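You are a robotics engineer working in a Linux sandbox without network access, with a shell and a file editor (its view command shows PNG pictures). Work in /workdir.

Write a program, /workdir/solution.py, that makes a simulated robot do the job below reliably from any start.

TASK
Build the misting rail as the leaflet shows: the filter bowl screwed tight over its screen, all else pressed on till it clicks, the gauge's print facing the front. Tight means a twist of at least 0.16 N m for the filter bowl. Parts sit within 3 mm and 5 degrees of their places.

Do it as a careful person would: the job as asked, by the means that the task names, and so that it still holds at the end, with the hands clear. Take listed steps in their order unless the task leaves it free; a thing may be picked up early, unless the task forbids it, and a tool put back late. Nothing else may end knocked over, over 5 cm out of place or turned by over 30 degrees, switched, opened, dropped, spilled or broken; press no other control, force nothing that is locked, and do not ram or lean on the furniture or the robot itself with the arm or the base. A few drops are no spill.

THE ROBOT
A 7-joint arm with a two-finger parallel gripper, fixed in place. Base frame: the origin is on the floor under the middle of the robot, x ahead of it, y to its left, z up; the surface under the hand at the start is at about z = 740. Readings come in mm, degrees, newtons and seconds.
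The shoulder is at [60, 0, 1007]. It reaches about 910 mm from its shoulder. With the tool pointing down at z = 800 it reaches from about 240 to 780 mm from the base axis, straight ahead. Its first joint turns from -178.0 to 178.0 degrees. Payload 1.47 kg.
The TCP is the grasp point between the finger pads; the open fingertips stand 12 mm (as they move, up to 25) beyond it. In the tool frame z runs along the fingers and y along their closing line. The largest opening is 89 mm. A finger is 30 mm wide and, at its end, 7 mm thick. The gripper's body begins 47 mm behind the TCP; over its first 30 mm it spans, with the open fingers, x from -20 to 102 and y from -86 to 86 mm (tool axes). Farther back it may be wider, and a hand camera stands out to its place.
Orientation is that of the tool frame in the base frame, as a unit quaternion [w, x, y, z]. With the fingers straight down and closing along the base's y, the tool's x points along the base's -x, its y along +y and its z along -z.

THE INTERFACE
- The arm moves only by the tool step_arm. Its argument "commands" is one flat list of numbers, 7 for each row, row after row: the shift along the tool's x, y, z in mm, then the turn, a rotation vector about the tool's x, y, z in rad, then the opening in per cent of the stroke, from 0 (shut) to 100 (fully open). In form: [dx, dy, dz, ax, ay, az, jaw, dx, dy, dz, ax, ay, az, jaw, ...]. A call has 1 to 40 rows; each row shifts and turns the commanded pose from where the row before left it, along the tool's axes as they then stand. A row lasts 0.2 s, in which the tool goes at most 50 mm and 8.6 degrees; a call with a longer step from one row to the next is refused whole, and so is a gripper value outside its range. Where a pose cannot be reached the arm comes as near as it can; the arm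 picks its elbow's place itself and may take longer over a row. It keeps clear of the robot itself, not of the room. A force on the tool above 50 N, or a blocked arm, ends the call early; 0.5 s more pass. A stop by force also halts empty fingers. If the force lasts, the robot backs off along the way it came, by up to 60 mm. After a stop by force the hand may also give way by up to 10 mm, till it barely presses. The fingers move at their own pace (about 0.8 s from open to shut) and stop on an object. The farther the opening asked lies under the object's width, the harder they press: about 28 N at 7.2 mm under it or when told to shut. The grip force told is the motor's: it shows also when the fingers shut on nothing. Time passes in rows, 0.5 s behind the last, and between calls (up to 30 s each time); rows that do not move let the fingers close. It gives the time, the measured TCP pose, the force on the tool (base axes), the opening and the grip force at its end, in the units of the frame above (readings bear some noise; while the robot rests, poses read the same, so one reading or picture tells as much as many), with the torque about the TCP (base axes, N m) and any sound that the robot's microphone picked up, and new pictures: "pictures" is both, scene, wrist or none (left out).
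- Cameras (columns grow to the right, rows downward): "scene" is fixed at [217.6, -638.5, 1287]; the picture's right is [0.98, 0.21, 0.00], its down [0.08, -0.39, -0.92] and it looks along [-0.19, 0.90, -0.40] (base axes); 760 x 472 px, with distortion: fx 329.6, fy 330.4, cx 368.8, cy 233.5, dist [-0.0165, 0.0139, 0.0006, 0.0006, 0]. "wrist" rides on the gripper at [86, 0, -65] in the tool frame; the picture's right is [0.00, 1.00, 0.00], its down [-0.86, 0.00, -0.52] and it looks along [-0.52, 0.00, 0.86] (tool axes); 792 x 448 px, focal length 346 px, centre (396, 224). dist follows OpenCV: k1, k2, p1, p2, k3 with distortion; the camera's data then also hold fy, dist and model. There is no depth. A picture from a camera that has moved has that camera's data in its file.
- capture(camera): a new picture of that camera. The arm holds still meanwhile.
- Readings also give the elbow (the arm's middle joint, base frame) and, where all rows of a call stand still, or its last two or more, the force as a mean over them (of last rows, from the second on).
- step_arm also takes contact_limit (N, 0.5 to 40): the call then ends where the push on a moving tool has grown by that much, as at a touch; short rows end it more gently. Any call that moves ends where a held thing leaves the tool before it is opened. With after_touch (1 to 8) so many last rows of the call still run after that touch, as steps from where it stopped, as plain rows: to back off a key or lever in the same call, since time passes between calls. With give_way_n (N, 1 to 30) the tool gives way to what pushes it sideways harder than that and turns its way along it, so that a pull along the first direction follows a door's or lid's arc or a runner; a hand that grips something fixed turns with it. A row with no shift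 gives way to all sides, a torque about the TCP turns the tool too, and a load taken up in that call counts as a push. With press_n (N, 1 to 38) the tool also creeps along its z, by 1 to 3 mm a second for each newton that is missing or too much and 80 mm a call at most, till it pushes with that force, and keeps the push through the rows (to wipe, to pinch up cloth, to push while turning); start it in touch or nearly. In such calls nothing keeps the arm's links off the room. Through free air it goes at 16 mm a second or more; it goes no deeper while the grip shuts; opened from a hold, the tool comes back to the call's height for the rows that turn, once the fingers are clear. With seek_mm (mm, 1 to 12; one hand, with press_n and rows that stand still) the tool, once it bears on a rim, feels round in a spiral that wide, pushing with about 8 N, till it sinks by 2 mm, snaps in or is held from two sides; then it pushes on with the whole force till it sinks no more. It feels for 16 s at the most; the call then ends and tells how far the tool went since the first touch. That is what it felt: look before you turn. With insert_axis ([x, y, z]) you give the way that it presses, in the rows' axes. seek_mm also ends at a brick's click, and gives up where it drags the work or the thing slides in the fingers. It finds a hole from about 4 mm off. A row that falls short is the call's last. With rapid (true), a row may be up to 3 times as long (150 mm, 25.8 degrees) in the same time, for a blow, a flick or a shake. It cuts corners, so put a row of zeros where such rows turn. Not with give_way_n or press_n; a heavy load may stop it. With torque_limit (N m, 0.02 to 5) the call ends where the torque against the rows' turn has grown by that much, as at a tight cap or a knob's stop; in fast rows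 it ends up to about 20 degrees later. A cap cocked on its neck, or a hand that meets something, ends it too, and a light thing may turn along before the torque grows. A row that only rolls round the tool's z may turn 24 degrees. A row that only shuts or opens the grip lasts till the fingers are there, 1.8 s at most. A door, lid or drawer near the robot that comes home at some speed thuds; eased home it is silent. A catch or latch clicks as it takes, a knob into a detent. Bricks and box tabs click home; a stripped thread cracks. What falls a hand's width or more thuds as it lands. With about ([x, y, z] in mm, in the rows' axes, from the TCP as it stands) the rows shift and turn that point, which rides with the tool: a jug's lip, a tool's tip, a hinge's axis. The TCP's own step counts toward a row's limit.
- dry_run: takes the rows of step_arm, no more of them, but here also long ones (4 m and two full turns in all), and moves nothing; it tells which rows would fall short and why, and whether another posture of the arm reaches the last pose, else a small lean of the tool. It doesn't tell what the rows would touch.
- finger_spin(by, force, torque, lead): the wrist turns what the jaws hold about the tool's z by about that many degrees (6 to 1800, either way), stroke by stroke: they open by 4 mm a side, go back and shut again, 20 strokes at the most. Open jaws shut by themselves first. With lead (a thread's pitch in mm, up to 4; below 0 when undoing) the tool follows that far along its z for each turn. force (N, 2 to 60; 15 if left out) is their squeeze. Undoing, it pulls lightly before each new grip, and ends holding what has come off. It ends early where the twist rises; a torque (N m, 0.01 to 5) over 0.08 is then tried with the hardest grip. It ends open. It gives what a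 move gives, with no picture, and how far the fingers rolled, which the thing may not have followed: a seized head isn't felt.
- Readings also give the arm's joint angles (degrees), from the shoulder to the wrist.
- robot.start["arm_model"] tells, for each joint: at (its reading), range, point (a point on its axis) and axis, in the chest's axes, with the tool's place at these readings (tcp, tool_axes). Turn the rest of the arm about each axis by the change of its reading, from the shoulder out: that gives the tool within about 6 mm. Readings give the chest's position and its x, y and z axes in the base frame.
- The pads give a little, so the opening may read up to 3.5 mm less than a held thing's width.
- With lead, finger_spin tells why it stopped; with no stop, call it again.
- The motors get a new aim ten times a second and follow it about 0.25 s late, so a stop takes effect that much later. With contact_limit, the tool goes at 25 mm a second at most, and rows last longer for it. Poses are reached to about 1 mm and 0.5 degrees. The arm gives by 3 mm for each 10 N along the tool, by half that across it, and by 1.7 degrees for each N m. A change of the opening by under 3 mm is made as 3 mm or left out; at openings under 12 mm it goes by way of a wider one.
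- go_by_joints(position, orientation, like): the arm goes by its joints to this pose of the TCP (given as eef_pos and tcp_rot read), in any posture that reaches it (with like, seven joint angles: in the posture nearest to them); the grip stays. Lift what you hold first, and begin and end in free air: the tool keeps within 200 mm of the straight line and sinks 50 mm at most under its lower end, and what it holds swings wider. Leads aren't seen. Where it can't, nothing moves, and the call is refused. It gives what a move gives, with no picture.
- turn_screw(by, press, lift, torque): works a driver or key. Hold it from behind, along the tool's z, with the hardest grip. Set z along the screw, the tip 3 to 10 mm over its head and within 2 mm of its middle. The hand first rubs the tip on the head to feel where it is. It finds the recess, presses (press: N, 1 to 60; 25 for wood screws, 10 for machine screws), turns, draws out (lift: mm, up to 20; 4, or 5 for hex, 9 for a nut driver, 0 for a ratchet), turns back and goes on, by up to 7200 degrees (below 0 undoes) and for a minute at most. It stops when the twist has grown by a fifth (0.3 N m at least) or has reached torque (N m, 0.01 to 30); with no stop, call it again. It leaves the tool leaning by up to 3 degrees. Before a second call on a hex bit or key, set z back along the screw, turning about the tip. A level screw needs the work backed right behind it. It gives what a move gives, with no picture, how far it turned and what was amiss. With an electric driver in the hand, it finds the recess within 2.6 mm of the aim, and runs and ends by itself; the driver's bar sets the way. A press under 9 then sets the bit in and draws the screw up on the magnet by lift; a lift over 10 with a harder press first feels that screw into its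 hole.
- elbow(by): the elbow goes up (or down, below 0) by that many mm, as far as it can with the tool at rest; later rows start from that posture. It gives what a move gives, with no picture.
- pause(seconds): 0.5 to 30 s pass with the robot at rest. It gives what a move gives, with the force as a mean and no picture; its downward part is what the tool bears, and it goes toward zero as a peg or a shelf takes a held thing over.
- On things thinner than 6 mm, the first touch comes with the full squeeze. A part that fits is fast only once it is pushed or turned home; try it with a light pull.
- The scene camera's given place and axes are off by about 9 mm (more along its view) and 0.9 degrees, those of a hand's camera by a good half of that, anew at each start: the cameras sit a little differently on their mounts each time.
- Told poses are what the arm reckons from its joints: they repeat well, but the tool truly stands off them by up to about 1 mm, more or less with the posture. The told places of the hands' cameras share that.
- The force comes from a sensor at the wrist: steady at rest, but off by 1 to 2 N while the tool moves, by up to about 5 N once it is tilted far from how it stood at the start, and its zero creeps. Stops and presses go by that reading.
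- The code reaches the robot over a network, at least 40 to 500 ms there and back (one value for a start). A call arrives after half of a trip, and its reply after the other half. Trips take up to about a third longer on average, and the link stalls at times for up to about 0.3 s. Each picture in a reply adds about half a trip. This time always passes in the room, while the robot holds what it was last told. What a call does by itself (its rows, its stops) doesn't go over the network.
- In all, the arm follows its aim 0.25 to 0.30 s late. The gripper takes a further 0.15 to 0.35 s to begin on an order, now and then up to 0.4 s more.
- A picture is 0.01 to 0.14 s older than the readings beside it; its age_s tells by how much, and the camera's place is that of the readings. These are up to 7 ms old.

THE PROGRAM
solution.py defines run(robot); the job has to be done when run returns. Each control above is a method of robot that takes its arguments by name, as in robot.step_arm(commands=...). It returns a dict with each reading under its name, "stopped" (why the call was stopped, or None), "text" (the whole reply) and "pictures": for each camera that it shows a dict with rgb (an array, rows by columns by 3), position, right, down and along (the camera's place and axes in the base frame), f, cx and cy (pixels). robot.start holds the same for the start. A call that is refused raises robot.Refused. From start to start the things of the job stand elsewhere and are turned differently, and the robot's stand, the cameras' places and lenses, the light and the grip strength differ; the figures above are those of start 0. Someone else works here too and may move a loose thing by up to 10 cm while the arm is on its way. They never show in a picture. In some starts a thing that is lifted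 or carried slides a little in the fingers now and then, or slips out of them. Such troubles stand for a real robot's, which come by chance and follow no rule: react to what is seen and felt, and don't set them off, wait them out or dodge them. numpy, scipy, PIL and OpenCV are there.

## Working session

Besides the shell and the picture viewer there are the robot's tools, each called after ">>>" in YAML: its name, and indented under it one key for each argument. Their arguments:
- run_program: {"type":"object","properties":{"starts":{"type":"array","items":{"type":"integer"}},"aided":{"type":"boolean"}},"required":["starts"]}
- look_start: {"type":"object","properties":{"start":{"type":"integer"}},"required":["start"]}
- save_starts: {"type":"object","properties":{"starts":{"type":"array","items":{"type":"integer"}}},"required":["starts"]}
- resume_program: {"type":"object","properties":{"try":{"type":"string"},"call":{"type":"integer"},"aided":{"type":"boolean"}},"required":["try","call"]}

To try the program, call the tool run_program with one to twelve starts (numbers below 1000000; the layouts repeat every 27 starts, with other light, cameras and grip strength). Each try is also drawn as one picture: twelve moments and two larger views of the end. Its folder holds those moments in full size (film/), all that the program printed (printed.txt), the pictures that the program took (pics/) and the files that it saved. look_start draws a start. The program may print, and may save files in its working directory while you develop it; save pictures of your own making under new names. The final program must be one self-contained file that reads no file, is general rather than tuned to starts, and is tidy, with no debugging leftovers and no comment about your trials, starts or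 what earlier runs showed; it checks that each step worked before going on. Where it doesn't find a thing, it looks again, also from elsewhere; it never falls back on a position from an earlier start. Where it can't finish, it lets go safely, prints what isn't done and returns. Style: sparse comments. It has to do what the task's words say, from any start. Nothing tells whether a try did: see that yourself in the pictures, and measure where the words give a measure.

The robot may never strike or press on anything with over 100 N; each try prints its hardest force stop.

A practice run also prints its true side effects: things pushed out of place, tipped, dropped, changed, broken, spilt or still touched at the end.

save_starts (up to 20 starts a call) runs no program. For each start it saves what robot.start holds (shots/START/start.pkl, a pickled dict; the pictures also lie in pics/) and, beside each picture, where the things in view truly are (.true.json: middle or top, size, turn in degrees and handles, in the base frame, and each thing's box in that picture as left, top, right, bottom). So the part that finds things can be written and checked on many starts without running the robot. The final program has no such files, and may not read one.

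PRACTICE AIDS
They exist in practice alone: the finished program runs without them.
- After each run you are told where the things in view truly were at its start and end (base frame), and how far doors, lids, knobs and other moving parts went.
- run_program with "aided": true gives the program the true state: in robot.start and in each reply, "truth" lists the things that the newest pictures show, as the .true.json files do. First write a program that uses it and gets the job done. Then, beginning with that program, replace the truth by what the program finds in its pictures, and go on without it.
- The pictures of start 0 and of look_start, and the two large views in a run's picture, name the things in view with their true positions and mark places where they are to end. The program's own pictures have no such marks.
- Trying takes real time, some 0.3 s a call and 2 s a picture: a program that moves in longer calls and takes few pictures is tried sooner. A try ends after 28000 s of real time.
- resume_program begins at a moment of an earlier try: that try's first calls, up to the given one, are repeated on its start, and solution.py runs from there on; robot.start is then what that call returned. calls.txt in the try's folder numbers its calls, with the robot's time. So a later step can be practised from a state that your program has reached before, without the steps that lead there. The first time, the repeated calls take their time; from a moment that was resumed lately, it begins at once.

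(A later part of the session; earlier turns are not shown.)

```bash
cd /workdir && cat src/6_bench.py; cat dev/lv.py; grep -n "" runs/074_start332/log.txt | sed -n '/\[50[0-9]\]/,/\[56[0-9]\]/p' | cut -c1-220 | head -70
```

```text
# The leaflet's steps: the part, its station, and its height over the manifold.
STEPS = (('filter screen', 0, 8), ('filter bowl', 0, 1), ('valve wheel', 1, 0), ('pressure gauge', 2, 0),
         ('short riser', 4, 0), ('short riser', 5, 0), ('long riser', 3, 0), ('long riser', 6, 0),
         ('orange nozzle', 4, 55), ('orange nozzle', 5, 55), ('blue nozzle', 3, 95), ('blue nozzle', 6, 95))

# What it costs a plan to move another part out of the way, and to set a part down for a new grip.
MOVABLE, REGRIP = 25.0, 3.0
DRAG = 45.0


def alike(part, other):
    return part.kind == other.kind and norm(part.middle - other.middle) < 15


def unread(part):
    """The gauge goes to its seat only from where it stands with its print up."""
    return np.inf if 'gauge' in part.kind and part.axis[2] < 0.9 else 0.0


class Bench:
    """What is known of the things on the bench, and the plans that follow from it."""

    def __init__(self, kin):
        self.kin = kin
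        self.leaflets, self.rail, self.strip, self.clutter = [], None, None, None
        self.loose, self.doubted, self.balked, self.dragged, self.done = [], [], [], [], 0
        self.spots, self.border = np.zeros((0, 3)), None

    def seat(self, step):
        kind, station, height = STEPS[step]
        return Part(kind, self.rail.stations[station].foot + height * UP, self.rail.rot)

    def fitted(self):
        return [self.seat(step) for step in range(self.done)]

    def top(self, station):
        """The uppermost thing at a station."""
        return [self.rail.stations[station],
                *(self.seat(step) for step in range(self.done) if STEPS[step][1] == station)][-1]

    def mark(self, station):
        """What to look for at a station."""
        top = self.top(station)
        if 'riser' not in top.kind:
            return top
        tip = f'{top.kind} tip'
        return Part(tip, top.foot + (top.shape.length - SHAPES[tip].length) * UP, top.rot)

    def blocks(self):
        return self.leaflets + [self.rail.plate, self.rail.body, self.rail.inlet]

    def fixed(self):
        rail = self.rail.solids + self.fitted() if self.rail else []
        return self.leaflets + rail + (self.strip.solids if self.strip else [])

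    def solids(self, but=None):
        return self.fixed() + [p for p in self.loose if p is not but] + ([self.clutter] if self.clutter else [])

    def obstacles(self, but=None, loose=np.inf):
        return ([(solid, np.inf) for solid in self.fixed()] + [(self.clutter, 12.0)]
                + [(part, loose) for part in self.loose if part is not but])

    def missing(self):
        kinds = [kind for kind, _, _ in STEPS[self.done:]]
        return [kind for kind in dict.fromkeys(kinds) if kinds.count(kind) > sum(p.kind == kind for p in self.loose)]

    def forget(self, parts):
        self.loose = [part for part in self.loose if part not in parts]

    def doubt(self, part):
        """What speaks against a find: it was in vain before, was there all along, or lies far from the kit."""
        doubt = 0.06 * sum(alike(part, other) for other in self.doubted)
        doubt += 0.02 * sum(alike(part, other) for other, _ in self.balked + self.dragged)
        if self.clutter:
            doubt += 0.08 * (self.clutter.distance(part.middle) < 2) + max(-self.inland(part.middle) - 120, 0) / 1000
        return doubt

    def candidates(self, views, centre, radius, **how):
        """Pairs of a merit and a missing part that the views may show, the best first."""
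        strip = find_strip(views, self.blocks()) if any('riser' in kind for kind in self.missing()) else None
        if strip and (not self.strip or max(self.strip.board.distance(np.array(strip.pegs))) > 0):
            self.strip = strip
        pegs, board = (self.strip.pegs, [self.strip.board]) if self.strip else ([], [])
        known = self.loose + self.fitted() + board
        found = find_parts(views, self.missing(), centre, radius, self.blocks(), known, pegs, **how)
        found = sorted(((merit - self.doubt(part), part) for merit, part in found), key=lambda f: -f[0])
        return [(merit, part) for i, (merit, part) in enumerate(found) if self.wants(merit, part)
                and not any(alike(part, better) for _, better in found[:i])]

    def all_spots(self, centre):
        """Spots close together on the bench around a centre, and on top of the manifold."""
        grid = [centre + [x, y, 0] for x in range(-108, 109, 36) for y in range(-108, 109, 36)]
        return grid + [self.rail.origin + along * self.rail.rot[:, 0] for along in np.arange(-164.0, 170, 21)]

    def wants(self, merit, part):
        """Whether a find is missing and not a known part; one that is plain to see may have pushed a neighbour."""
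        return part.kind in self.missing() and gap_to(part, self.loose) > (-13 if merit > 0.55 else -5)

    def adopt(self, candidates, least=0.41):
        for merit, part in candidates:
            if merit > least and self.wants(merit, part):
                self.loose.append(part)

    def chart(self, views):
        """Notes the clutter, and the bare spots among the kit's things where a part may be set down."""
        feet = np.array([part.foot[:2] for part in self.loose if 'riser' in part.kind])
        if self.strip and len(feet) == len(self.strip.pegs):
            self.strip = Strip(feet.mean(0), bearing(np.linalg.svd(feet - feet.mean(0))[2][0]))
        self.clutter = Clutter(views, self.fixed() + self.loose)
        corners = [self.rail.plate.corners()] + [p.middle + 25 * heading(np.arange(0.0, 360, 45)) for p in self.loose]
        corners += [self.strip.board.corners()] if self.strip else []
        self.border = ConvexHull(np.vstack(corners)[:, :2]).equations
        ground = Ground(views, BENCH, self.leaflets)
        bare = (ground.merged('plain') > 0.45) & (ground.count > 0)
        for thing in self.loose + [self.rail.plate]:
            bare |= thing.distance(ground.points) < 25
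        points = ground.points[::4, ::4][ndimage.distance_transform_edt(bare)[::4, ::4] * ground.CELL > 30]
        self.spots = points[self.inland(points) > 12]

    def inland(self, points):
        """How far the points lie inside the area that the kit covers."""
        return -(points[..., :2] @ self.border[:, :2].T + self.border[:, 2]).max(-1)

    def free_spots(self, part, keep_off=()):
        """A few roomy spots in easy reach, the best first."""
        spots, radius = self.spots, self.kin.radius(self.spots)
        room = np.min([solid.distance(spots + height * UP) for solid in [*self.solids(part), *keep_off]
                       for height in (5, 60)], 0)
        merit = (np.minimum(room, 75) + np.minimum(self.inland(spots), 40) / 2 - norm(spots - part.foot) / 40
                 - np.maximum(np.abs(radius - 500) - 90, 0) / 3)
        chosen = []
        for i in np.argsort(-merit):
            if room[i] > 32 and len(chosen) < 6 and all(norm(spots[i] - spot) > 50 for spot in chosen):
                chosen.append(spots[i])
        return chosen

    def balking(self, part, ways):
        """For each hold and roll, what it costs that the fingers were stopped on much the same way before."""
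        rots = np.array([hold.tool_pose(part, ROLLS)[1] for hold in ways])
        count = sum((rots * rot).sum((2, 3)) > 2.85 for other, rot in self.balked if alike(part, other))
        return np.where(count > 1, np.inf, 6.0 * count)

    def plan(self, part, seat, keep_off, far=False):
        """How to take a part to its seat, or without one just out of the way.

        Gives the hold, its roll and posture at the part, and where to set the part down for another grip;
        or None if there is no way.
        """
        ways = holds(part.kind, far)
        firmness = np.array([hold.cost for hold in ways])

        def costs(pose):
            return grasp_costs(self.kin, pose, ways, self.obstacles(part))[0]

        source, above = grasp_costs(self.kin, part, ways, self.obstacles(part, MOVABLE))
        source += firmness[:, None] + self.balking(part, ways)
        ending = np.where([hold.skew for hold in ways], np.inf, 0.0)[:, None]
        best, stops, there = (np.full_like(source, np.inf), None), [], np.zeros((0, len(ways)))
        if seat:
            ending = costs(seat) + np.array([fitting_cost(hold) for hold in ways])[:, None]
            best = source + unread(part) + (ending if 'gauge' in part.kind else ending.min(1, keepdims=True)), None
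        axes = [UP] + ([] if part.axis[2] > 0.9 else list(heading(np.arange(0.0, 360.0, 45.0))))
        for spot in self.free_spots(part, keep_off):
            if best[0].min() < source.min() + (10 if best[1] else 7):
                break
            stops += [resting(part.kind, spot, axis) for axis in axes]
            there = np.vstack([there] + [costs(stop).min(1) for stop in stops[len(there):]])
            again = REGRIP + there + firmness
            onward = (again + ending.min(1)).min(1) + [unread(stop) for stop in stops]
            for _ in range(2):
                onward = np.minimum(onward, (again[:, None] + there + onward[:, None]).min((1, 2)))
            plans = [(source + (cost + rest)[:, None], stop) for stop, cost, rest in zip(stops, there, onward)]
            best = min([best] + plans, key=lambda plan: plan[0].min())
        total, stop = best
        if np.isinf(total.min()):
            return None if far else self.plan(part, seat, keep_off, far=True)
        way, roll = np.unravel_index(total.argmin(), total.shape)
        return ways[way], ROLLS[roll], above[way, roll], stop

    def plan_touch(self, part, ways, points, rolls=ROLLS):
        """How the shut fingertips get onto a point of the part and on to the others: cost, posture above, pose."""
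        points = [Part(part.kind, point, np.eye(3)) for point in points]
        costs, postures = zip(*(grasp_costs(self.kin, point, ways, self.obstacles(part), rolls) for point in points))
        cost = np.max(costs, 0) + [[hold.cost] for hold in ways]
        way, roll = np.unravel_index(cost.argmin(), cost.shape)
        return cost.min(), postures[0][way, roll], ways[way].tool_pose(points[0], rolls[roll])

    def plan_drag(self, part):
        """How to roll a part into the open under the fingertips: posture above, pose and shift; or None.

        Their leading edge is best the lowest, so that the rest stays clear of what the part lies against.
        """
        ways = [touch_hold(part.kind, -side * dip, side * 11, abs(dip - 20) / 5, 90 + side * 90)
                for dip in (-15, 0, 15, 25) for side in (1, -1)]
        ways += [touch_hold(part.kind, lean, x, 12, spin + about) for about in (0, 180)
                 for lean, x, spin in ((-20, 11, 90), (20, -11, 90), (35, -11, 90), (60, -15, 0))]
        spheres, options = part_spheres(part), []
        for along, yaw in itertools.product((0, -0.3, 0.3), np.arange(0.0, 360.0, 15.0)):
            line = part.middle + along * part.shape.length * part.axis + np.arange(80.0)[:, None] * UP
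            top, shift = line[part.distance(line) <= 0][-1], DRAG * heading(yaw)
            cost, *plan = self.plan_touch(part, ways, [top - UP, top + shift - 3 * UP], turn(yaw * UP)[None])
            path = spheres[:, :3] + np.array([0.2, 0.4, 0.8])[:, None, None] * shift
            room = clearance(path, spheres[:, 3], self.solids(part), 25).mean()
            tried = sum(alike(part, other) and norm(shift - earlier) < 15 for other, earlier in self.dragged)
            cost += abs(self.kin.radius(top + shift) - 500) / 30 - room
            cost += 15 * (abs(along) + abs(heading(yaw) @ part.axis) + tried)
            options.append((cost, *plan, shift))
        cost, *plan = min(options, key=lambda option: option[0])
        on_peg = part.axis[2] > 0.9 and part.lowest > BENCH + 10
        return None if np.isinf(cost) or on_peg else plan

    def plan_slide(self, reach):
        """The shift that brings the filter head within reach, and the space that the manifold sweeps."""
        rail, line = self.rail, np.arange(-160.0, 161.0, 5.0)
        shifts = np.stack([*np.meshgrid(line, line), np.zeros((len(line),) * 2)], -1).reshape(-1, 3)
        shifts = shifts[self.kin.radius(rail.stations[0].foot + shifts) < reach]
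        edge = [(x, y, -30) for x in np.linspace(-167, 177, 24) for y in (-40, 40)]
        edge += [(x, y, -30) for x in (-167, 177) for y in (-20, 0, 20)] + [(-183, 0, -18)]
        edge = rail.origin + np.array(edge) @ rail.rot.T
        swept = (edge + shifts[:, None, None] * np.linspace(0.2, 1, 7)[:, None, None]).reshape(len(shifts), -1, 3)
        cost = norm(shifts) / 15 + np.maximum(self.kin.radius(rail.stations[-1].foot + shifts) - reach, 0) / 15
        cost += np.maximum(-self.inland(edge + shifts[:, None]).min(1) - 10, 0) / 3
        for solid in self.leaflets + [self.clutter] + ([self.strip.board] if self.strip else []):
            gap = solid.distance(swept).min(1)
            cost += np.where(gap > min(8, solid.distance(edge).min()), np.maximum(20 - gap, 0) / 5, 60)
        gaps = [part.distance(swept).min(1) for part in self.loose]
        cost += sum(6.0 * (gap < 22) for gap in gaps)
        if cost.min() >= 60:
            raise Trouble('the manifold cannot be drawn nearer')
        best = cost.argmin()
        shift, plate = shifts[best] @ rail.rot, rail.plate
        area = Block(rail.origin, rail.rot, plate.low + np.minimum(shift, 0), plate.high + np.maximum(shift, 0))
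        return shifts[best], [part for part, gap in zip(self.loose, gaps) if gap[best] < 22], area
exec(open('/workdir/dev/env.py').read())
def rundir(r): return sorted(glob.glob(f'/workdir/runs/*{r}'))[-1]
_C={}
def getview(r,i):
    d=rundir(r)
    if d not in _C: _C[d]=pickle.load(open(d+'/L.pkl','rb'))
    e=dict(_C[d][i]); w=dict(e['pictures']['wrist']); w['rgb']=cv2.imdecode(w['rgb'],1); e['pictures']={'wrist':w}
    cam=Camera(); cam.mount=e['dev']['mount'].copy(); cam.bench=e['dev']['bench']; v=View(e,cam); D=e['dev']
    v.held=D['held'] and Part(*D['held']); v.loose=[Part(*p) for p in D['loose']]; v.who=D['who']
    b=Bench(None); b.rail=None if D['rail'] is None else Rail(*D['rail']); b.done=D['done']; b.loose=v.loose; v.b=b
    return v
def overlay(v,sc=1.0):
    im=cv2.resize((255*(v.rgb[...,::-1]/255.)**.8).astype(np.uint8),None,fx=sc,fy=sc,interpolation=cv2.INTER_CUBIC)
    P=v.loose+([v.held.carried(v.tool_pos,v.tool_rot)] if v.held else [])+([v.b.top(i) for i in range(7)] if v.b.rail else [])
    for p in P:
        if (p.middle-v.pose()[0])@v.pose()[1][:,2]<30: continue
        for u in (v.project(p.foot+outline(v,p,(),6)[0]@p.rot.T)+.5)*sc-.5: cv2.circle(im,(int(u[0]*8),int(u[1]*8)),6,(0,255,0),-1,cv2.LINE_AA,3)
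    return im
if __name__=='__main__':
    r=sys.argv[1]; mode=sys.argv[2]; ims=[]
    for i in map(int,sys.argv[3:]):
        v=getview(r,i)
        ims.append(label(overlay(v,1.6)[:560,353:913].copy() if mode=='c' else overlay(v,.8),f"{i} {v.who[-2]}"))
    sheet(ims,min(len(ims),3))
85:[502] sight  -> (0.61 short riser@[266.3 365.3 755. ]) #41 
86:[511]   shut 15.7
87:[515]    ! None the held thing left the tool; the commanded pose is now the measured one
88:[515]   LOST short riser from [269.4 366.3 905.6] at [269.3 366.3 905.5] ['run', 'build', 'next_step', 'fit', 'carry', 'travel', 'swing'] pper_width: 0.0 | grasp_force: 21.1 | joint angles: [54.1, 4.2, 1.8, 121.0, 9.3
89:>>> Setback: the short riser left the fingers.
90:[516]    ! thud, thud None
91:[562] examine (short riser@[548.3 312.3 748.4]/[-1.0, -0.08, 0.0] 0.28) -> (0.20 short riser@[544.3 277.4 748.4]/[-0.94, 0.33, 0.0]) #47 
```

```bash
cd /workdir && python3 dev/lv.py 074_start332 f 41 42 43 44 45 46 && echo ok
```

```text
ok
```

View /workdir/pics/m.png

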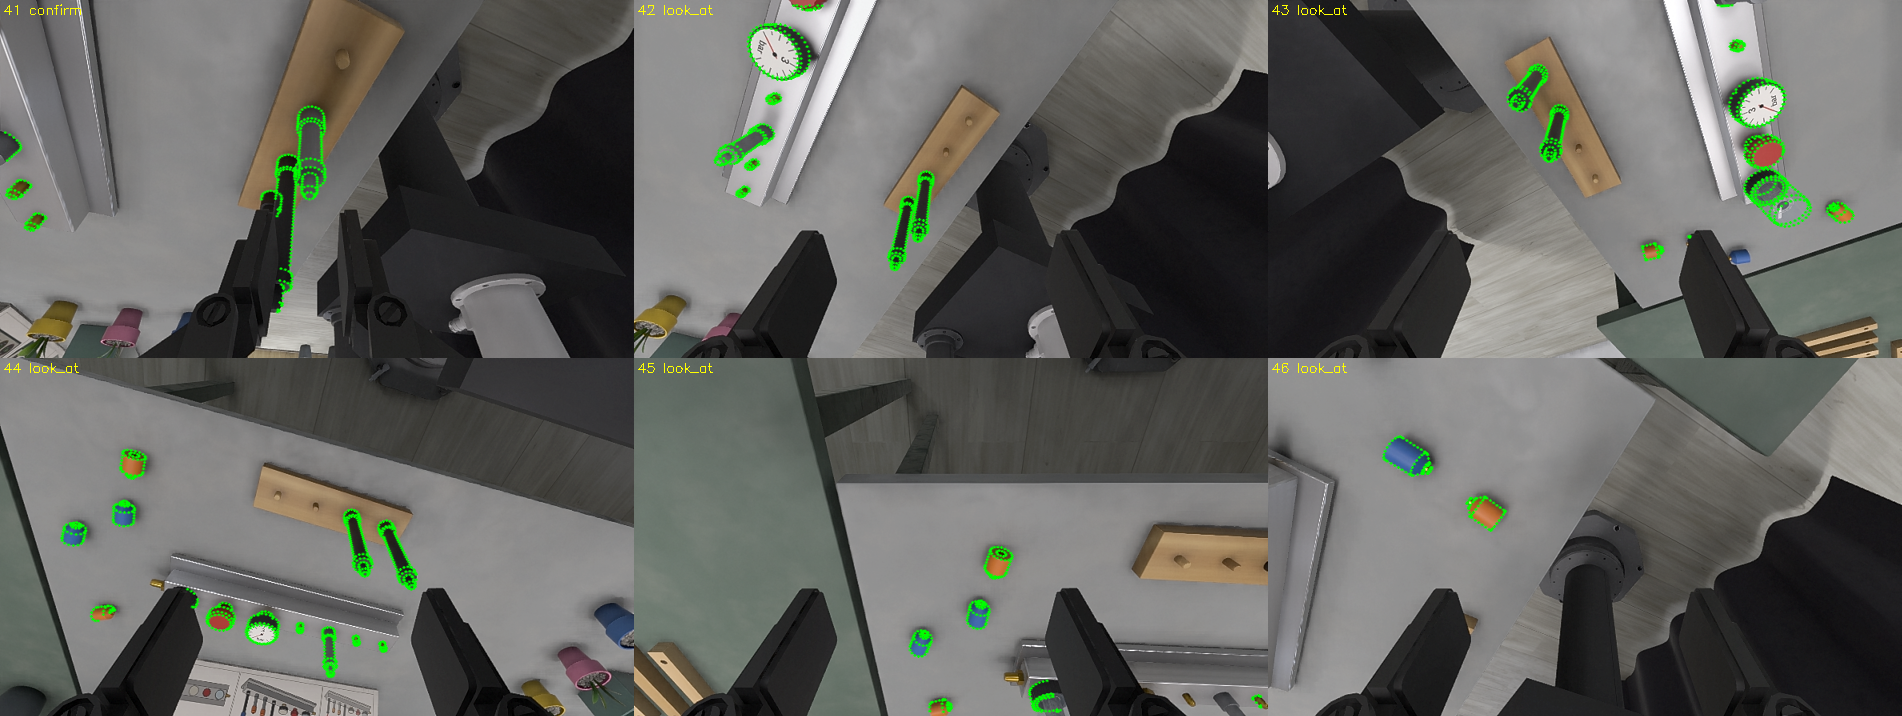

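```bash
cd /workdir && grep -n "" runs/074_start332/log.txt | sed -n '88,200p' | cut -c1-200; grep -n "2396\|239[0-9]\.\|238[0-9]\." runs/074_start332/calls.txt | cut -c1-400 | head
```

```text
88:[515]   LOST short riser from [269.4 366.3 905.6] at [269.3 366.3 905.5] ['run', 'build', 'next_step', 'fit', 'carry', 'travel', 'swing'] pper_width: 0.0 | grasp_force: 21.1 | joint angles: [54.1, 
89:>>> Setback: the short riser left the fingers.
90:[516]    ! thud, thud None
91:[562] examine (short riser@[548.3 312.3 748.4]/[-1.0, -0.08, 0.0] 0.28) -> (0.20 short riser@[544.3 277.4 748.4]/[-0.94, 0.33, 0.0]) #47 
92:[562] adopt  -> None ['short riser'] 
93:[578] examine (short riser@[ 40.1 305.4 748.4]/[1.0, -0.08, 0.0] 0.26) -> (0.17 short riser@[ 86.9 347.2 748.4]/[-0.0, -1.0, 0.0]) #50 
94:[578] adopt  -> None ['short riser'] 
95:[622] examine (short riser@[252.6 216.7 740. ] 0.29) -> (0.22 short riser@[262.7 256.2 748.4]/[0.19, -0.98, 0.0]) #53 
96:[622] adopt  -> None ['short riser'] 
97:[634] examine (short riser@[343.7 259.  748.4]/[0.04, -1.0, 0.0] 0.26) -> (0.21 short riser@[346.4 225.4 740. ]) #56 
98:[634] adopt  -> None ['short riser'] 
99:[654] examine (short riser@[232.7 330.5 748.4]/[-0.99, 0.14, 0.0] 0.25) -> (0.14 short riser@[220.5 334.7 747.6]/[-0.88, -0.19, 0.44]) #59 2s
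100:[654] adopt  -> None ['short riser'] 
101:[670] examine (short riser@[205.4 488.4 748.4]/[-0.99, 0.16, 0.0] 0.25) -> (0.27 short riser@[121.5 497.7 748.4]/[1.0, -0.0, 0.0]) #62 
102:[670] adopt  -> None ['short riser'] 
103:[739] examine (short riser@[383.1 299.6 748.4]/[-0.1, -1.0, 0.0] 0.38) -> (0.28 short riser@[412.9 232.9 748.4]/[0.0, 1.0, 0.0]) #78 
104:[739] adopt  -> None ['short riser'] 
105:[739] examine (short riser@[619.7 781.  748.4]/[-0.07, -1.0, 0.0] 0.32) -> (0.32 short riser@[619.7 781.  748.4]/[-0.07, -1.0, 0.0]) #78 
106:[739] adopt  -> None ['short riser'] 
107:[754] examine (short riser@[254.8 286.  748.4]/[0.02, 1.0, 0.0] 0.32) -> (0.15 short riser@[265.1 334.1 748.4]/[0.05, -1.0, 0.0]) #81 
108:[754] adopt  -> None ['short riser'] 
109:[761]   refusal go_by_joints it found no way there; nothing moved [104.5  39.7  18.1  75.9   9.2  61.5 -81. ] [104.   31.7  34.8  94.6 -41.5  50.4  67.2]
110:[778] examine (short riser@[-342.7  546.1  740. ] 0.28) -> (0.14 short riser@[-338.1  543.7  740. ]) #84 
111:[778] adopt  -> None ['short riser'] 
112:[845]   refusal go_by_joints it found no way there; nothing moved [ 40.   -9.8  10.6 138.7  -0.3  13.1   3. ] [104.   -5.1  21.3 145.9  -0.1  19.    5.6]
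113:[860]   refusal go_by_joints it found no way there; nothing moved [158.3  -6.5 -38.  145.3 -15.   19.5  16.4] [104.   -4.7  19.2 145.   15.8  20.5 -25.5]
114:[876]   refusal go_by_joints it found no way there; nothing moved [ 101.6   29.3   17.    92.4    5.3   74.3 -139.2] [104.   -1.8  19.6 124.1   0.7  57.5 108.2]
115:[894]   refusal go_by_joints it found no way there; nothing moved [ 26.5  10.1 100.1 123.8 -11.9  58.8 117.9] [104.   11.8  20.7 117.2  -5.3  51.9 112.6]
116:[906] examine (short riser@[-227.6  447.8  748.4]/[0.15, -0.99, 0.0] 0.36) -> (0.31 short riser@[-226.2  430.3  740. ]) #101 3s
117:[906] adopt  -> None ['short riser'] 
118:[925] examine (short riser@[124.4 292.9 748.4]/[-1.0, 0.06, 0.0] 0.34) -> (0.21 short riser@[104.7 289.5 748.4]/[-1.0, 0.08, 0.0]) #104 
119:[925] adopt  -> None ['short riser'] 
120:[934]   refusal go_by_joints it found no way there; nothing moved [  87.4  -17.4    1.   145.2   19.    64.1 -131.9] [104.  -11.6  17.6 138.7 -11.2  67.3 141.5]
121:[954] examine (short riser@[-29.2 290.4 740. ] 0.33) -> (0.21 short riser@[-46.8 291.4 740. ]) #107 
122:[954] adopt  -> None ['short riser'] 
123:[965] examine (short riser@[150.9 722.7 740. ] 0.27) -> (0.29 short riser@[152.4 730.2 740. ]) #110 
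124:[965] adopt  -> None ['short riser'] 
125:>>> Setback: the short riser was not found.
126:[1010] examine (short riser@[411.3 236.2 748.4]/[-0.01, 1.0, 0.0] 0.30) -> (0.19 short riser@[428.5 298.4 748.4]/[-0.13, -0.99, 0.0]) #116 
127:[1010] adopt  -> None ['short riser'] 
128:[1022] examine (short riser@[440.9 228.1 748.4]/[-1.0, 0.06, 0.0] 0.26) -> (0.20 short riser@[355.6 214.2 748.4]/[1.0, 0.1, 0.0]) #119 
129:[1022] adopt  -> None ['short riser'] 
130:[1033] examine (short riser@[499.9 229.5 748.4]/[-1.0, 0.03, 0.0] 0.25) -> (0.18 short riser@[507.9 215.4 748.4]/[-0.99, 0.17, 0.0]) #122 
131:[1033] adopt  -> None ['short riser'] 
132:[1048] examine (short riser@[419.6 575.1 748.4]/[-1.0, -0.03, 0.0] 0.25) -> (0.29 short riser@[434.2 556.4 748.4]/[-1.0, 0.06, 0.0]) #125 4s
133:[1048] adopt  -> None ['short riser'] 
134:[1090] examine (short riser@[257.  277.4 740. ] 0.32) -> (0.23 short riser@[211.9 289.5 748.4]/[1.0, 0.01, 0.0]) #128 
135:[1090] adopt  -> None ['short riser'] 
136:[1102] examine (short riser@[325.2 350.  748.4]/[-0.06, -1.0, 0.0] 0.26) -> (0.26 short riser@[312.9 349.  748.4]/[-0.03, -1.0, 0.0]) #131 
137:[1102] adopt  -> None ['short riser'] 
138:[1179] examine (short riser@[229.1 286.8 748.4]/[-0.03, 1.0, 0.0] 0.33) -> (0.14 short riser@[273.3 291.3 748.4]/[-0.87, 0.49, 0.0]) #147 
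139:[1179] adopt  -> None ['short riser'] 
140:[1179] examine (short riser@[619.4 782.3 748.4]/[-0.07, -1.0, 0.0] 0.26) -> (0.26 short riser@[619.4 782.3 748.4]/[-0.07, -1.0, 0.0]) #147 
141:[1179] adopt  -> None ['short riser'] 
142:[1185]   refusal go_by_joints it found no way there; nothing moved [ 100.5   22.6   12.   102.1   11.8   68.6 -133.4] [104.   -3.4  17.4 125.9   1.2  57.4   0.7]
143:[1199]   refusal go_by_joints it found no way there; nothing moved [ 17.5  11.8 107.2 125.6 -13.3  58.6  12.1] [104.   10.1  18.3 119.2  -4.1  51.3   4.6]
144:[1210]   refusal go_by_joints it found no way there; nothing moved [ 59.3  22.6  67.1 118.2 -25.4  55.2  20. ] [104.    8.9  17.8 120.7  -3.5  50.9 123.8]
145:[1224] examine (short riser@[-194.6  448.7  748.4]/[-0.05, -1.0, 0.0] 0.25) -> (0.25 short riser@[-196.   447.6  748.4]/[-0.65, -0.76, 0.0]) #150 
146:[1224] adopt  -> None ['short riser'] 
147:[1240] examine (short riser@[566.4 266.7 740. ] 0.25) -> (0.21 short riser@[576.8 298.6 748.4]/[-0.18, -0.98, 0.0]) #153 
148:[1240] adopt  -> None ['short riser'] 
149:[1316] examine (short riser@[ 69.1 292.7 748.4]/[1.0, 0.08, 0.0] 0.26) -> (0.19 short riser@[108.8 290.4 740. ]) #170 
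150:[1316] adopt  -> None ['short riser'] 
151:[1316]   refusal go_by_joints it found no way there; nothing moved [ 80.5 -26.9   1.2 156.6   0.7  50.5   6.1] [104.   -4.5  22.1 145.2  -1.5  19.1   7.6]
152:[1330]   refusal go_by_joints it found no way there; nothing moved [175.6  -8.3 -53.2 144.9 -21.9  22.6  22.9] [104.   12.3  21.7 116.7  -5.7  52.  128.8]
153:[1335]   refusal go_by_joints it found no way there; nothing moved [175.6  -8.3 -53.2 144.9 -21.9  22.6  22.9] [104.   12.1  21.8 116.9  -5.7  52.  143.9]
154:[1341]   refusal go_by_joints it found no way there; nothing moved [175.6  -8.3 -53.2 144.9 -22.   22.6  22.9] [104.   12.7  22.7 116.3  -6.2  52.2 -95. ]
155:[1353]   refusal go_by_joints it found no way there; nothing moved [ 101.    16.8   13.1  104.4   16.    67.4 -118.3] [104.   12.3  21.7 116.7  -5.7  52.  128.8]
156:[1371] examine (short riser@[-231.5  447.   748.4]/[0.03, -1.0, 0.0] 0.24) -> (0.23 short riser@[-225.9  429.9  740. ]) #173 2s
157:[1371] adopt  -> None ['short riser'] 
158:[1390] examine (short riser@[144.3 398.2 748.4]/[0.09, -1.0, 0.0] 0.24) -> (0.11 short riser@[148.6 397.1 748.4]/[0.01, -1.0, 0.0]) #176 
159:[1390] adopt  -> None ['short riser'] 
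160:>>> Setback: the short riser was not found.
161:[1434] examine (short riser@[220.2 404.9 740. ] 0.25) -> (0.10 short riser@[217.1 400.6 740. ]) #182 
162:[1434] adopt  -> None ['short riser'] 
163:[1537] examine (short riser@[365.6 299.9 748.4]/[-0.0, -1.0, 0.0] 0.26) -> (0.21 short riser@[385.6 299.8 748.4]/[0.17, -0.99, 0.0]) #198 
164:[1537] adopt  -> None ['short riser'] 
165:[1540]   refusal go_by_joints it found no way there; nothing moved [ 33.8 -10.3   6.5 135.    1.4  54.9 114.4] [104.    8.6  18.7 116.5  -3.4  55.3 109.4]
166:[1554]   refusal go_by_joints it found no way there; nothing moved [ 75.5  12.1  48.8 116.3 -10.6  56.2 114.1] [104.    9.7  19.4 115.3  -3.9  55.6  -9.7]
167:[1573] examine (short riser@[-206.2  419.2  740. ] 0.26) -> (0.28 short riser@[-221.7  417.7  740. ]) #201 3s
168:[1573] adopt  -> None ['short riser'] 
169:[1590] examine (short riser@[261.1 286.9 748.4]/[-0.08, 1.0, 0.0] 0.24) -> (0.24 short riser@[255.9 286.6 748.4]/[-0.01, 1.0, 0.0]) #204 
170:[1590] adopt  -> None ['short riser'] 
171:>>> Setback: the short riser was not found.
172:[1689] examine (short riser@[459.7 300.7 748.4]/[-0.05, -1.0, 0.0] 0.28) -> (0.26 short riser@[469.5 299.2 748.4]/[0.15, -0.99, 0.0]) #224 2s
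173:[1689] adopt  -> None ['short riser'] 
174:[1706] examine (short riser@[179.3 290.3 748.4]/[0.03, 1.0, 0.0] 0.27) -> (0.13 short riser@[236.4 330.3 748.4]/[-1.0, 0.02, 0.0]) #227 
175:[1706] adopt  -> None ['short riser'] 
176:[1719] examine (short riser@[272.3 247.4 748.4]/[-0.03, 1.0, 0.0] 0.25) -> (0.19 short riser@[296.  290.9 740. ]) #230 
177:[1719] adopt  -> None ['short riser'] 
178:[1760] examine (short riser@[171.6 292.  748.4]/[-1.0, 0.06, 0.0] 0.26) -> (0.24 short riser@[138.3 291.4 740. ]) #233 
179:[1760] adopt  -> None ['short riser'] 
180:[1772] examine (short riser@[175.  295.6 740. ] 0.26) -> (0.21 short riser@[206.5 285.1 748.4]/[-0.99, 0.15, 0.0]) #236 3s
181:[1772] adopt  -> None ['short riser'] 
182:[1786] examine (short riser@[423.5 473.7 748.4]/[-0.94, 0.35, 0.0] 0.24) -> (0.28 short riser@[430.8 506.5 748.4]/[-0.99, 0.13, 0.0]) #239 
183:[1786] adopt  -> None ['short riser'] 
184:[1798] examine (short riser@[289.2 247.5 748.4]/[-0.01, 1.0, 0.0] 0.24) -> (0.20 short riser@[234.2 285.  748.4]/[1.0, -0.04, 0.0]) #242 
185:[1798] adopt  -> None ['short riser'] 
186:[1869] examine (short riser@[349.9 299.5 748.4]/[0.0, -1.0, 0.0] 0.34) -> (0.22 short riser@[370.  233.4 748.4]/[0.04, 1.0, 0.0]) #258 
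187:[1869] adopt  -> None ['short riser'] 
188:[1881] examine (short riser@[393.8 276.1 740. ] 0.25) -> (0.25 short riser@[390.8 243.8 748.4]/[0.03, 1.0, 0.0]) #261 
189:[1881] adopt  -> None ['short riser'] 
190:[1960] examine (short riser@[464.4 292.4 748.4]/[-1.0, 0.03, 0.0] 0.29) -> (0.21 short riser@[427.3 249.7 748.4]/[-0.08, 1.0, 0.0]) #278 
191:[1960] adopt  -> None ['short riser'] 
192:[1968]   refusal go_by_joints it found no way there; nothing moved [ 104.4   16.5    8.6  104.4   17.4   68.1 -119.9] [104.   13.1  21.6 115.6  -6.1  52.3  23.8]
193:[1982]   refusal go_by_joints it found no way there; nothing moved [ 84.5  16.1  42.6 115.6 -13.5  53.   29.2] [104.   11.7  21.3 117.3  -5.4  51.8 143.2]
194:[1996] examine (short riser@[-230.5  447.2  748.4]/[0.14, -0.99, 0.0] 0.25) -> (0.15 short riser@[-187.1  453.6  748.4]/[-0.65, -0.76, 0.0]) #281 2s
195:[1996] adopt  -> None ['short riser'] 
196:>>> Setback: the short riser was not found.
197:[2040] examine (short riser@[402.9 121.  748.4]/[0.01, 1.0, 0.0] 0.26) -> (0.23 short riser@[380.  141.8 740. ]) #287 2s
198:[2040] adopt  -> None ['short riser'] 
199:[2136] examine (short riser@[-327.2  556.2  748.4]/[-1.0, -0.05, 0.0] 0.26) -> (0.12 short riser@[-342.2  604.7  748.4]/[0.05, -1.0, 0.0]) #303 
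200:[2136] adopt  -> None ['short riser'] 
1065:1065 2380.8 s go_by_joints
1066:1066 2382.8 s step_arm
1067:1067 2384.8 s step_arm
1068:1068 2386.8 s step_arm
1069:1069 2388.8 s step_arm
1070:1070 2390.8 s step_arm
1071:1071 2393.3 s step_arm
1072:1072 2395.5 s step_arm
1073:1073 2396.5 s step_arm
1074:1074 2397.5 s step_arm
```

```bash
cd /workdir && cat src/3_finding.py
```

```text
# How steeply a part's axis rises when it has tipped over onto two of its rims.
TIPPED = {'valve wheel': 27.0, 'pressure gauge': 36.0, 'orange nozzle': -44.0, 'blue nozzle': -44.0}


class Ground:
    """Views merged into maps of a level plane."""

    CELL, REACH = 3.0, 960.0

    def __init__(self, views, height, screens=()):
        line = np.arange(-self.REACH, self.REACH, self.CELL)
        self.points = np.stack([*np.meshgrid(line, line, indexing='ij'), np.full((len(line),) * 2, height)], -1)
        flat = self.points.reshape(-1, 3)
        inside = np.flatnonzero((norm(flat[:, :2]) < self.REACH) & (norm(flat[:, :2]) > 240))
        self.lookups, count = [], np.zeros(len(flat))
        for view in views:
            pixels = view.project(flat[inside])
            near = ((pixels > 0) & (pixels < view.size)).all(1) & (norm(flat[inside] - view.pose()[0]) < 800)
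            cells, pixels = inside[near], pixels[near]
            shown = view.shows(flat[cells]) & (view.pick(silhouette(view, screens), pixels) == 0)
            self.lookups.append((view, np.int32(cells[shown]), np.int16(np.rint(pixels[shown]))))
            count[cells[shown]] += 1
        self.count = count.reshape(self.points.shape[:2])

    def merged(self, name):
        total = np.zeros(self.count.size, np.float32)
        for view, cells, pixels in self.lookups:
            total[cells] += view.sample(name, pixels)
        return total.reshape(self.count.shape) / np.maximum(self.count, 1)

    def blobs(self, level, size, least, most):
        """The middles of the strongest blobs of about that size."""
        spread = size / self.CELL / 3
        response = cv2.GaussianBlur(level, (0, 0), spread) - cv2.GaussianBlur(level, (0, 0), 2.5 * spread)
        peaks = (response == ndimage.maximum_filter(response, 5)) & (response > least)
        return self.points[peaks][np.argsort(-response[peaks])[:most]]


def silhouette(view, blocks):
    mask = np.zeros(view.size[::-1], np.uint8)
    pos, rot = view.pose()
    for block in blocks:
        corners = block.corners()
        points = np.vstack([np.linspace(a, b, 6) for a, b in itertools.combinations(corners, 2)])
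        points = points[(points - pos) @ rot[:, 2] > 30]
        if len(points) > 2:
            cv2.fillConvexPoly(mask, cv2.convexHull(np.int32(view.project(points))), 1)
    return mask


def agreement(views, leaflet):
    """How well the views agree on what is printed on the leaflet's face (0 to 1)."""
    across, up = np.meshgrid(np.arange(-200.0, 200.0, 4.0), np.arange(10.0, 290.0, 4.0))
    points = leaflet.origin + np.stack([across, 0 * up, up], -1) @ leaflet.rot.T
    prints = []
    for view in views:
        grey = view.sample('smooth', view.project(points)).mean(2)
        detail = np.tanh((cv2.GaussianBlur(grey, (0, 0), 1.5) - cv2.GaussianBlur(grey, (0, 0), 5)) / 4)
        prints.append((detail * view.shows(points)).ravel())
    prints, pairs = np.array(prints), np.triu_indices(len(views), 1)
    product, power = prints @ prints.T, (prints * prints) @ (prints != 0).T
    return product[pairs].sum() / (np.sqrt(power * power.T)[pairs].sum() + 1e-6)


def find_leaflets(views):
    """The standing leaflets, from printed features that two views share."""
    sift, features, points = cv2.SIFT_create(contrastThreshold=0.02), [], [np.zeros((0, 3))]
    for view in views:
        keys, codes = sift.detectAndCompute(np.uint8(np.clip(view.map('smooth').mean(2), 0, 255)), None)
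        if len(keys) > 2:
            features.append((view.pose()[0], unit(view.rays(np.array([k.pt for k in keys]))), codes))
    for (a, rays_a, codes_a), (b, rays_b, codes_b) in itertools.combinations(features, 2):
        if not 60 < norm(a - b) < 330:
            continue
        pairs = np.array([(m.queryIdx, m.trainIdx) for m, n in cv2.BFMatcher().knnMatch(codes_a, codes_b, k=2)
                          if m.distance < 0.75 * n.distance], int).reshape(-1, 2)
        ray_a, ray_b = rays_a[pairs[:, 0]], rays_b[pairs[:, 1]]
        across = np.cross(ray_a, ray_b)
        square = (across * across).sum(1) + 1e-9
        on_a = a + ray_a * ((np.cross(b - a, ray_b) * across).sum(1) / square)[:, None]
        on_b = b + ray_b * ((np.cross(b - a, ray_a) * across).sum(1) / square)[:, None]
        points.append((on_a + on_b)[(norm(on_a - on_b) < 8) & (square > 0.02)] / 2)
    points = np.vstack(points)
    points = points[(points[:, 2] > BENCH + 10) & (points[:, 2] < BENCH + 280) & (norm(points[:, :2]) < 1250)]
    points = np.unique(np.round(points / 8), axis=0) * 8

    leaflets, xs, ys = [], np.arange(-1300, 1300, 20), np.arange(200, 1300, 4)
    while len(points) > 25 and len(leaflets) < 3:
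        best = (0,)
        for yaw in range(0, 360, 2):
            rot = turn(yaw * UP) @ turn([-27.0, 0.0, 0.0])
            local = (points - BENCH * UP) @ rot
            votes = np.histogram2d(local[:, 0], local[:, 1], (xs, ys))[0]
            votes = cv2.boxFilter(votes, -1, (5, 21), normalize=False, borderType=cv2.BORDER_CONSTANT)
            i, j = np.unravel_index(votes.argmax(), votes.shape)
            if votes[i, j] > best[0]:
                on = (abs(local[:, 0] - xs[i] - 10) < 215) & (abs(local[:, 1] - ys[j] - 2) < 12)
                best = votes[i, j], rot, local, on
        if best[0] < 25:
            break
        _, rot, local, on = best
        slope = np.polyfit(local[on, 0], local[on, 1], 1)[0]
        rot = turn(np.degrees(slope) / rot[2, 2] * UP) @ rot
        local = (points - BENCH * UP) @ rot
        left, right = np.percentile(local[on, 0], (0.5, 99.5))
        half = 210 + max(420 - (right - left), 0) / 2
        face = np.median(local[on, 1])
        origin = BENCH * UP + rot @ [(left + right) / 2, face, -face * rot[2, 1] / rot[2, 2]]
        leaflet = Block(origin, rot, (-half, -3, 0), (half, 12, 300))
        stand = Block(origin, turn(bearing(rot[:, 0]) * UP), (-half, 50, 0), (half, 195, 100))
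        large = np.ptp(points[on, 2]) > 70 and right - left > 150
        if large and agreement(views, leaflet) > (0.55 if leaflets else 0.3):
            leaflets.append((leaflet, stand))
        points = points[leaflet.distance(points) > 40]
    return [block for pair in leaflets for block in pair]


def find_rail(views, leaflets):
    """The manifold, roughly: a dark head with a row of brass specks."""
    ground = Ground(views, RAIL_TOP + 7, leaflets)
    heads = ground.blobs(ground.merged('odd') * ground.merged('dark'), 26, 0.02, 80)
    yaws, along = np.arange(0.0, 360.0, 1.5), np.array(STATIONS[1:]) - STATIONS[0]
    spots = heads[:, None, None] + heading(yaws)[:, None] * np.r_[along, along - 21][:, None]
    # Till the camera's mounting is known, each picture may be off by some pixels.
    shifts = [(np.zeros(2), 1.0)] + [(4 * way[:2], 0.85) for way in heading(np.arange(0.0, 360.0, 60.0))]
    total, count = np.zeros((len(heads), len(yaws), 6)), 0.5
    for view in views:
        shown, pixels = view.shows(spots), view.project(spots)
        specks = np.array([weight * shown * view.sample('speck', pixels + shift) for shift, weight in shifts])
        rows = specks[..., :6] - specks[..., 6:]
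        total += np.take_along_axis(rows, rows.sum(-1, keepdims=True).argmax(0)[None], 0)[0]
        count += shown[..., :6]
    merit = np.sqrt((total / count).clip(0)).mean(-1) ** 2
    if merit.max(initial=0) < 0.2:
        return None
    head, yaw = np.unravel_index(merit.argmax(), merit.shape)
    return Rail(*(heads[head] - STATIONS[0] * heading(yaws[yaw]))[:2], yaws[yaw])


def sightings(view, parts, reach):
    """Where a row of parts shows: index, pixel and merit. Neighbours look alike, so a long shift has to suit all."""
    def near(offset):
        found = [(i, *match(view, part.nudged(offset), min(reach, 10))) for i, part in enumerate(parts)]
        return [(i, view.project(parts[i].middle + offset) + shift, merit)
                for i, merit, shift in found if merit and merit > 0.3]

    offsets = [slid(view, part, match(view, part, reach)[1]).foot - part.foot for part in parts if reach > 10]
    return max(map(near, [0.0] + offsets), key=lambda found: sum(merit for _, _, merit in found))


def align_rail(views, rail, marks, reach, calibrate=False):
    """Refines the manifold's pose from the parts that stand on it, and the camera's mounting if asked."""
    camera, marks = views[0].camera, [mark.within(rail.origin, rail.rot) for mark in marks]
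    spread = np.array([8, 8, 3] + ([6, 6, 6, 0.8, 0.8, 0.8] if calibrate else []))
    pose, mount, before, x = rail.pose, camera.mount, camera.mount, np.zeros(len(spread))

    def model(x):
        origin, rot = np.array([*(pose[:2] + x[:2]), RAIL_TOP]), turn((pose[2] + x[2]) * UP)
        return [mark.carried(origin, rot) for mark in marks], mount + (x[3:] if calibrate else 0)

    def errors(x):
        parts, eye = model(x)
        return np.concatenate([merit * (view.project(parts[i].middle, eye) - pixel)
                               for view, i, pixel, merit in sights] + [0.3 * x / spread])

    for search in (reach, 4):
        sights = [(view, *found) for view in views for found in sightings(view, model(0 * x)[0], search)]
        askew = norm(mount[:3]) > 32 or norm(mount[3:]) > 3
        if askew or len(sights) < len(spread) or len({sight[1] for sight in sights}) < 3:
            camera.mount = before
            return None
        x = least_squares(errors, 0 * x, loss='soft_l1', f_scale=3.0).x
        x = least_squares(errors, x, loss='cauchy', f_scale=0.7).x
        pose, mount = pose + x[:3], model(x)[1]
        camera.mount = mount
    x = fit(views, model, spread, (3, 2, 1.5))
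    camera.mount = model(x)[1]
    return Rail(*(pose + x[:3]))


def nearest_views(views, part, screens):
    points = np.linspace(part.foot, part.foot + part.axis * part.shape.length, 4) + 4 * UP
    ranked = sorted(views, key=lambda view: norm(view.pose()[0] - part.middle))
    return list(itertools.islice((v for v in ranked if v.shows(points, 20).all()
                                  and unhidden(v, points, screens).mean() > 0.7), 4))


def rate(views, part, screens=(), slack=1.5):
    merits = [match(view, part, slack, screens)[0] for view in views]
    merits = [merit for merit in merits if merit is not None]
    return np.mean(merits) if merits else 0.0


def rests(kind, spot, unusual):
    """The ways in which a part may rest on a spot; the kit comes in the usual ones."""
    upright, level = [UP], list(heading(np.arange(0.0, 360.0, 10 if 'riser' in kind else 20)))
    if unusual:
        overturned = [-UP] if SHAPES[kind].radius > 15 else []
        tipped = [turn(TIPPED[kind] * np.cross(axis, UP)) @ axis for axis in level if kind in TIPPED]
        axes = upright + level + overturned + tipped
    else:
        axes = level if 'nozzle' in kind else upright + level if 'bowl' in kind else [] if 'riser' in kind else upright
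    return [resting(kind, spot, axis, spot[2]) for axis in axes]


def propped(views, part, seen_in):
    """The part lifted and tilted, as where it lies on something, while it looks the same in one of the views."""
    ray = unit(seen_in.pose()[0] - part.middle)
    across = unit(np.cross(part.axis, ray))
    guesses = [part.nudged(lift * ray / ray[2], tilt * across)
               for lift in (0, 6, 12, 20, 28, 36) for tilt in (-40, -24, -12, 0, 12, 24, 40)]
    start = max(guesses, key=lambda guess: rate(views, guess, slack=3))

    def model(x):
        return [start.nudged(x[:3], x[3:])], None
    return model(fit(views, model, (5, 5, 5, 10, 10, 10), (5, 4, 3, 2)))[0][0]


def right_way_round(views, part):
    """A lying bowl as it is or end for end about its collar, which only its faint clear wall tells apart."""
    def wall(bowl):
        support = []
        for view in views:
            points, tangents, _ = outline(view, bowl)
            side = (points[:, 2] > bowl.shape.clear_from + 2) & (np.abs(tangents[:, 2]) > 0.9)
            if side.sum() > 3:
                support.append(traced(view, bowl, points[side], tangents[side], 2)[0].mean())
        return np.mean(support) if support else 0.0

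    if 'bowl' not in part.kind or abs(part.axis[2]) > 0.1:
        return part
    other = part.nudged((part.shape.clear_from - part.shape.length) * part.axis, 180 * UP)
    return settle(views, other, (3, 2)) if wall(other) > wall(part) + 0.1 else part


def best_rest(views, poses, reach, screens, anyhow=False):
    """The pose that fits the views best once it is shifted and refined, and its merit."""
    tries = []
    for view, pose in itertools.product(views[:2], poses):
        merit, shift = match(view, pose, reach)
        if merit and merit > 0.22:
            tries.append((merit, slid(view, pose, shift), view))
    tries = sorted(tries, key=lambda t: -t[0])[:12]
    likeliest = sorted((part for _, part, _ in tries), key=lambda part: -rate(views, part, slack=2.5))[:3]
    likeliest += [part.nudged(0.0, 180 * UP) for part in likeliest[:1] if abs(part.axis[2]) < 0.1]
    found = [right_way_round(views, settle(views, part, (4, 3, 2))) for part in likeliest]
    rated = [(rate(views, part, screens), part) for part in found]
    if anyhow and len(views) > 1:
        for part in (propped(views, part, view) for merit, part, view in tries[:4] if merit > 0.36):
            if part.lowest > BENCH - 5:
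                doubt = 0.05 if gap_to(part, screens) < 3 else 0.2
                rated.append((rate(views, part, screens) - doubt, part.nudged(max(BENCH - part.lowest, 0) * UP)))
    return max(rated, key=lambda f: f[0], default=(0.0, None))


def find_strip(views, blocks):
    ground = Ground(views, PEG_FOOT, blocks)
    wood = cv2.morphologyEx(np.uint8(ground.merged('wood') > 0.3), cv2.MORPH_CLOSE, np.ones((7, 7)))
    labels, count = ndimage.label(cv2.morphologyEx(wood, cv2.MORPH_OPEN, np.ones((3, 3))))
    strips = []
    for label in range(1, count + 1):
        centre, (long, wide), yaw = cv2.minAreaRect(np.float32(ground.points[labels == label, :2]))
        if abs(max(long, wide) - 182) < 22 and abs(min(long, wide) - 52) < 16:
            strips.append(Strip(centre, yaw + 90 * (wide > long)))
    return min(strips, key=lambda strip: norm(strip.board.origin), default=None)


def lone_spots(views, blocks, unusual):
    """Where something small and without colour may lie."""
    ground, spots = Ground(views, BENCH + 12, blocks), []
    tinted, wood = (0 * ground.count, ground.merged('wood')) if unusual else (ground.merged('tinted'), 0)
    plain = np.maximum(ground.merged('plain'), wood)
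    for spot in ground.blobs(ground.merged('odd') * (1 - wood) * (ground.count >= min(2, len(views))), 22, 0.06, 60):
        away = norm(ground.points - spot)
        around = (away > 30) & (away < 55) & (ground.count > 0)
        if around.any() and plain[around].mean() > 0.5 and tinted[away < 10].mean() < 0.5:
            spots.append(spot)
    return spots


def find_parts(views, kinds, centre, radius, blocks, known, pegs, unusual=False, spots=None):
    """Candidates (merit, part) of these kinds that stand apart from what is known, on likely spots or given ones."""
    screens, whole = blocks + known, Ground(views, BENCH + 12)
    risers = [resting(kind, peg, UP, PEG_FOOT) for peg in pegs for kind in kinds if 'riser' in kind]
    found = [best_rest(nearest_views(views, riser, screens), [riser], 12, screens) for riser in risers]

    @functools.cache
    def likely(colour):
        blobs = whole.blobs(whole.merged(colour), 22, 0.06, 30) if colour else lone_spots(views, blocks, unusual)
        return [blob - 12 * UP for blob in blobs]

    for kind in kinds:
        colour = next((c for c in ('red', 'orange', 'blue') if c in SHAPES[kind].colours), None)
        for spot in spots or likely(colour):
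            above = spot + (21 if unusual else 12) * UP
            if norm(spot - centre) > radius or any(solid.distance(above) < 4 for solid in screens):
                continue
            poses = rests(kind, spot, unusual)
            nearest = nearest_views(views, poses[0], screens) if poses else []
            # One view alone may mislead; it will do only in a search, where a closer look follows.
            if len(nearest) >= (1 if unusual else 2):
                found.append(best_rest(nearest, poses, 6 + 0.35 * SHAPES[kind].length, screens, unusual))
    return [(merit, part) for merit, part in found
            if part and all(solid.distance(part.middle) > 2 for solid in screens)]


class Clutter:
    """Whatever else stands about: the space, up from the bench, that no view shows to be empty."""

    CELL, REACH, LEVELS = 8.0, 1000.0, 15

    def __init__(self, views, known):
        line = np.arange(-self.REACH, self.REACH, self.CELL)
        cells = np.stack([*np.meshgrid(line, line, indexing='ij'), np.full((len(line),) * 2, BENCH)], -1)
        standing = (norm(cells[..., :2]) > 400) & (norm(cells[..., :2]) < self.REACH - 50)
        filled = np.zeros((*standing.shape, self.LEVELS + 3), bool)
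        for level in range(1, self.LEVELS):
            points = cells[standing] + level * self.CELL * UP
            odd, count = np.zeros(len(points)), np.zeros(len(points))
            for view in views:
                shown = np.flatnonzero(view.shows(points) & (norm(points - view.pose()[0]) < 800))
                odd[shown] += view.sample('thing', view.project(points[shown]))
                count[shown] += 1
            solid = (odd >= 3) & (odd > 0.85 * count)
            solid[solid] = np.min([thing.distance(points[solid]) for thing in known], 0) > 16
            filled[standing, level:level + 3] |= solid[:, None]
            standing[standing.copy()] = solid
            standing = ndimage.binary_dilation(standing, np.ones((3, 3)))
        self.field = ndimage.distance_transform_edt(~filled) * self.CELL - self.CELL / 2

    def distance(self, points):
        at = (points - [-self.REACH, -self.REACH, BENCH]) / self.CELL
        inside = np.clip(at, 0, np.array(self.field.shape) - 1)
        field = ndimage.map_coordinates(self.field, inside.reshape(-1, 3).T, order=1)
        return np.hypot(field.reshape(points.shape[:-1]).clip(0), norm(at - inside) * self.CELL)


def read_dial(views, gauge, roughly_known=False):
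    """The gauge turned so that its x runs along the print: roughly by the needle, finely by the scale's ticks."""
    angles = np.arange(0.0, 360.0, 0.5)
    needle, ticks = np.zeros(len(angles)), np.zeros(len(angles))
    for view in views:
        def ring(radii):
            points = gauge.foot + (radii[:, None, None] * heading(angles) + 30 * UP) @ gauge.rot.T
            return view.interpolate('tone', view.project(points)).mean(0)
        needle += ring(np.arange(4.0, 11.5, 0.5))[:, 1]
        ticks -= ring(np.arange(13.8, 16.3, 0.4))[:, 0]
    needle = ndimage.gaussian_filter1d(needle - np.median(needle), 4, mode='wrap')
    ticks = ndimage.gaussian_filter1d(ticks, 2, mode='wrap') - ndimage.gaussian_filter1d(ticks, 16, mode='wrap')
    if needle.max() < 0.08 and not roughly_known:
        raise Trouble("the gauge's print cannot be made out")
    rough = angles[needle.argmax()] - 225 if needle.max() >= 0.08 else 0.0
    scale = sum(np.roll(ticks, round(-2 * tick)) for tick in np.arange(-45, 226, 22.5))
    near = np.abs(wrap(angles - rough)) < 11
    return Part(gauge.kind, gauge.foot, gauge.rot @ turn(angles[near][scale[near].argmax()] * UP))


def sight(view, part, reach, screens):
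    """The part near its expected place in a close view, and how well it fits there."""
    def turned(spins):
        return best_rest([view], [part.nudged(0.0, spin * UP) for spin in spins], reach, screens)

    if abs(part.axis[2]) > 0.9:
        overturned = [part.nudged(0.0, 180 * part.rot[:, 0])] if 'bowl' in part.kind else []
        return best_rest([view], [part, *overturned], reach, screens)
    likely, other = turned((0, -12, 12, -25, 25, 180, 168, 192)), turned(range(0, 360, 15))
    return other if other[0] > max(likely[0] + 0.07, 0.36) else likely


def sight_held(views, held):
    """The part in the fingers, given and told in the tool frame.

    A picture tells little along the line of sight, so the part is only moved across it
    unless it has plainly slid or tipped.
    """
    views, closing = [view.from_tool() for view in views], np.array([0.0, 1.0, 0.0])
    ray = unit(held.middle - views[0].pose()[0])
    ways = np.array([closing, np.cross(closing, ray), ray])

    def refined(start, spread):
        def moved(x):
            return start.nudged(x[:3] @ ways, x[3] * closing)
        return moved(fit(views, lambda x: ([moved(x)], None), spread, (2.5, 2, 1.5)))

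    def edges(guess):
        return np.hstack([traced(view, guess, *outline(view, guess)[:2], 1) for view in views])

    def worth(guess):
        # A pose that hides its faint edges matches well, so the length of edge that it accounts for counts more.
        change = np.abs([*ways @ (guess.middle - held.middle), norm(turn_between(held.rot, guess.rot))])
        merit = 0.3 * rate(views, guess) + 0.7 * np.dot(*edges(guess)) / whole
        return merit - change @ [0.02, 0.005, 0.008, 0.09 / held.shape.length]

    def shifted(start, reach):
        return max((slid(view, start, match(view, start, reach)[1], ways[:2]) for view in views), key=worth)

    whole = edges(held)[1].sum() + 1
    steady = refined(shifted(held, 2), (1, 1, 1e-3, 1e-3))
    slips = [shifted(held.nudged(depth * ray, tip * closing), 10)
             for depth in (-4, 0, 4, 8) for tip in (-36, -24, -12, 0, 12, 24, 36)]
    slipped = max((refined(guess, (1, 1, 1, 2)) for guess in sorted(slips, key=worth)[-3:]), key=worth)
    best = slipped if worth(slipped) > worth(steady) + 0.05 else steady
    return best if rate(views, best) > 0.33 else held
```

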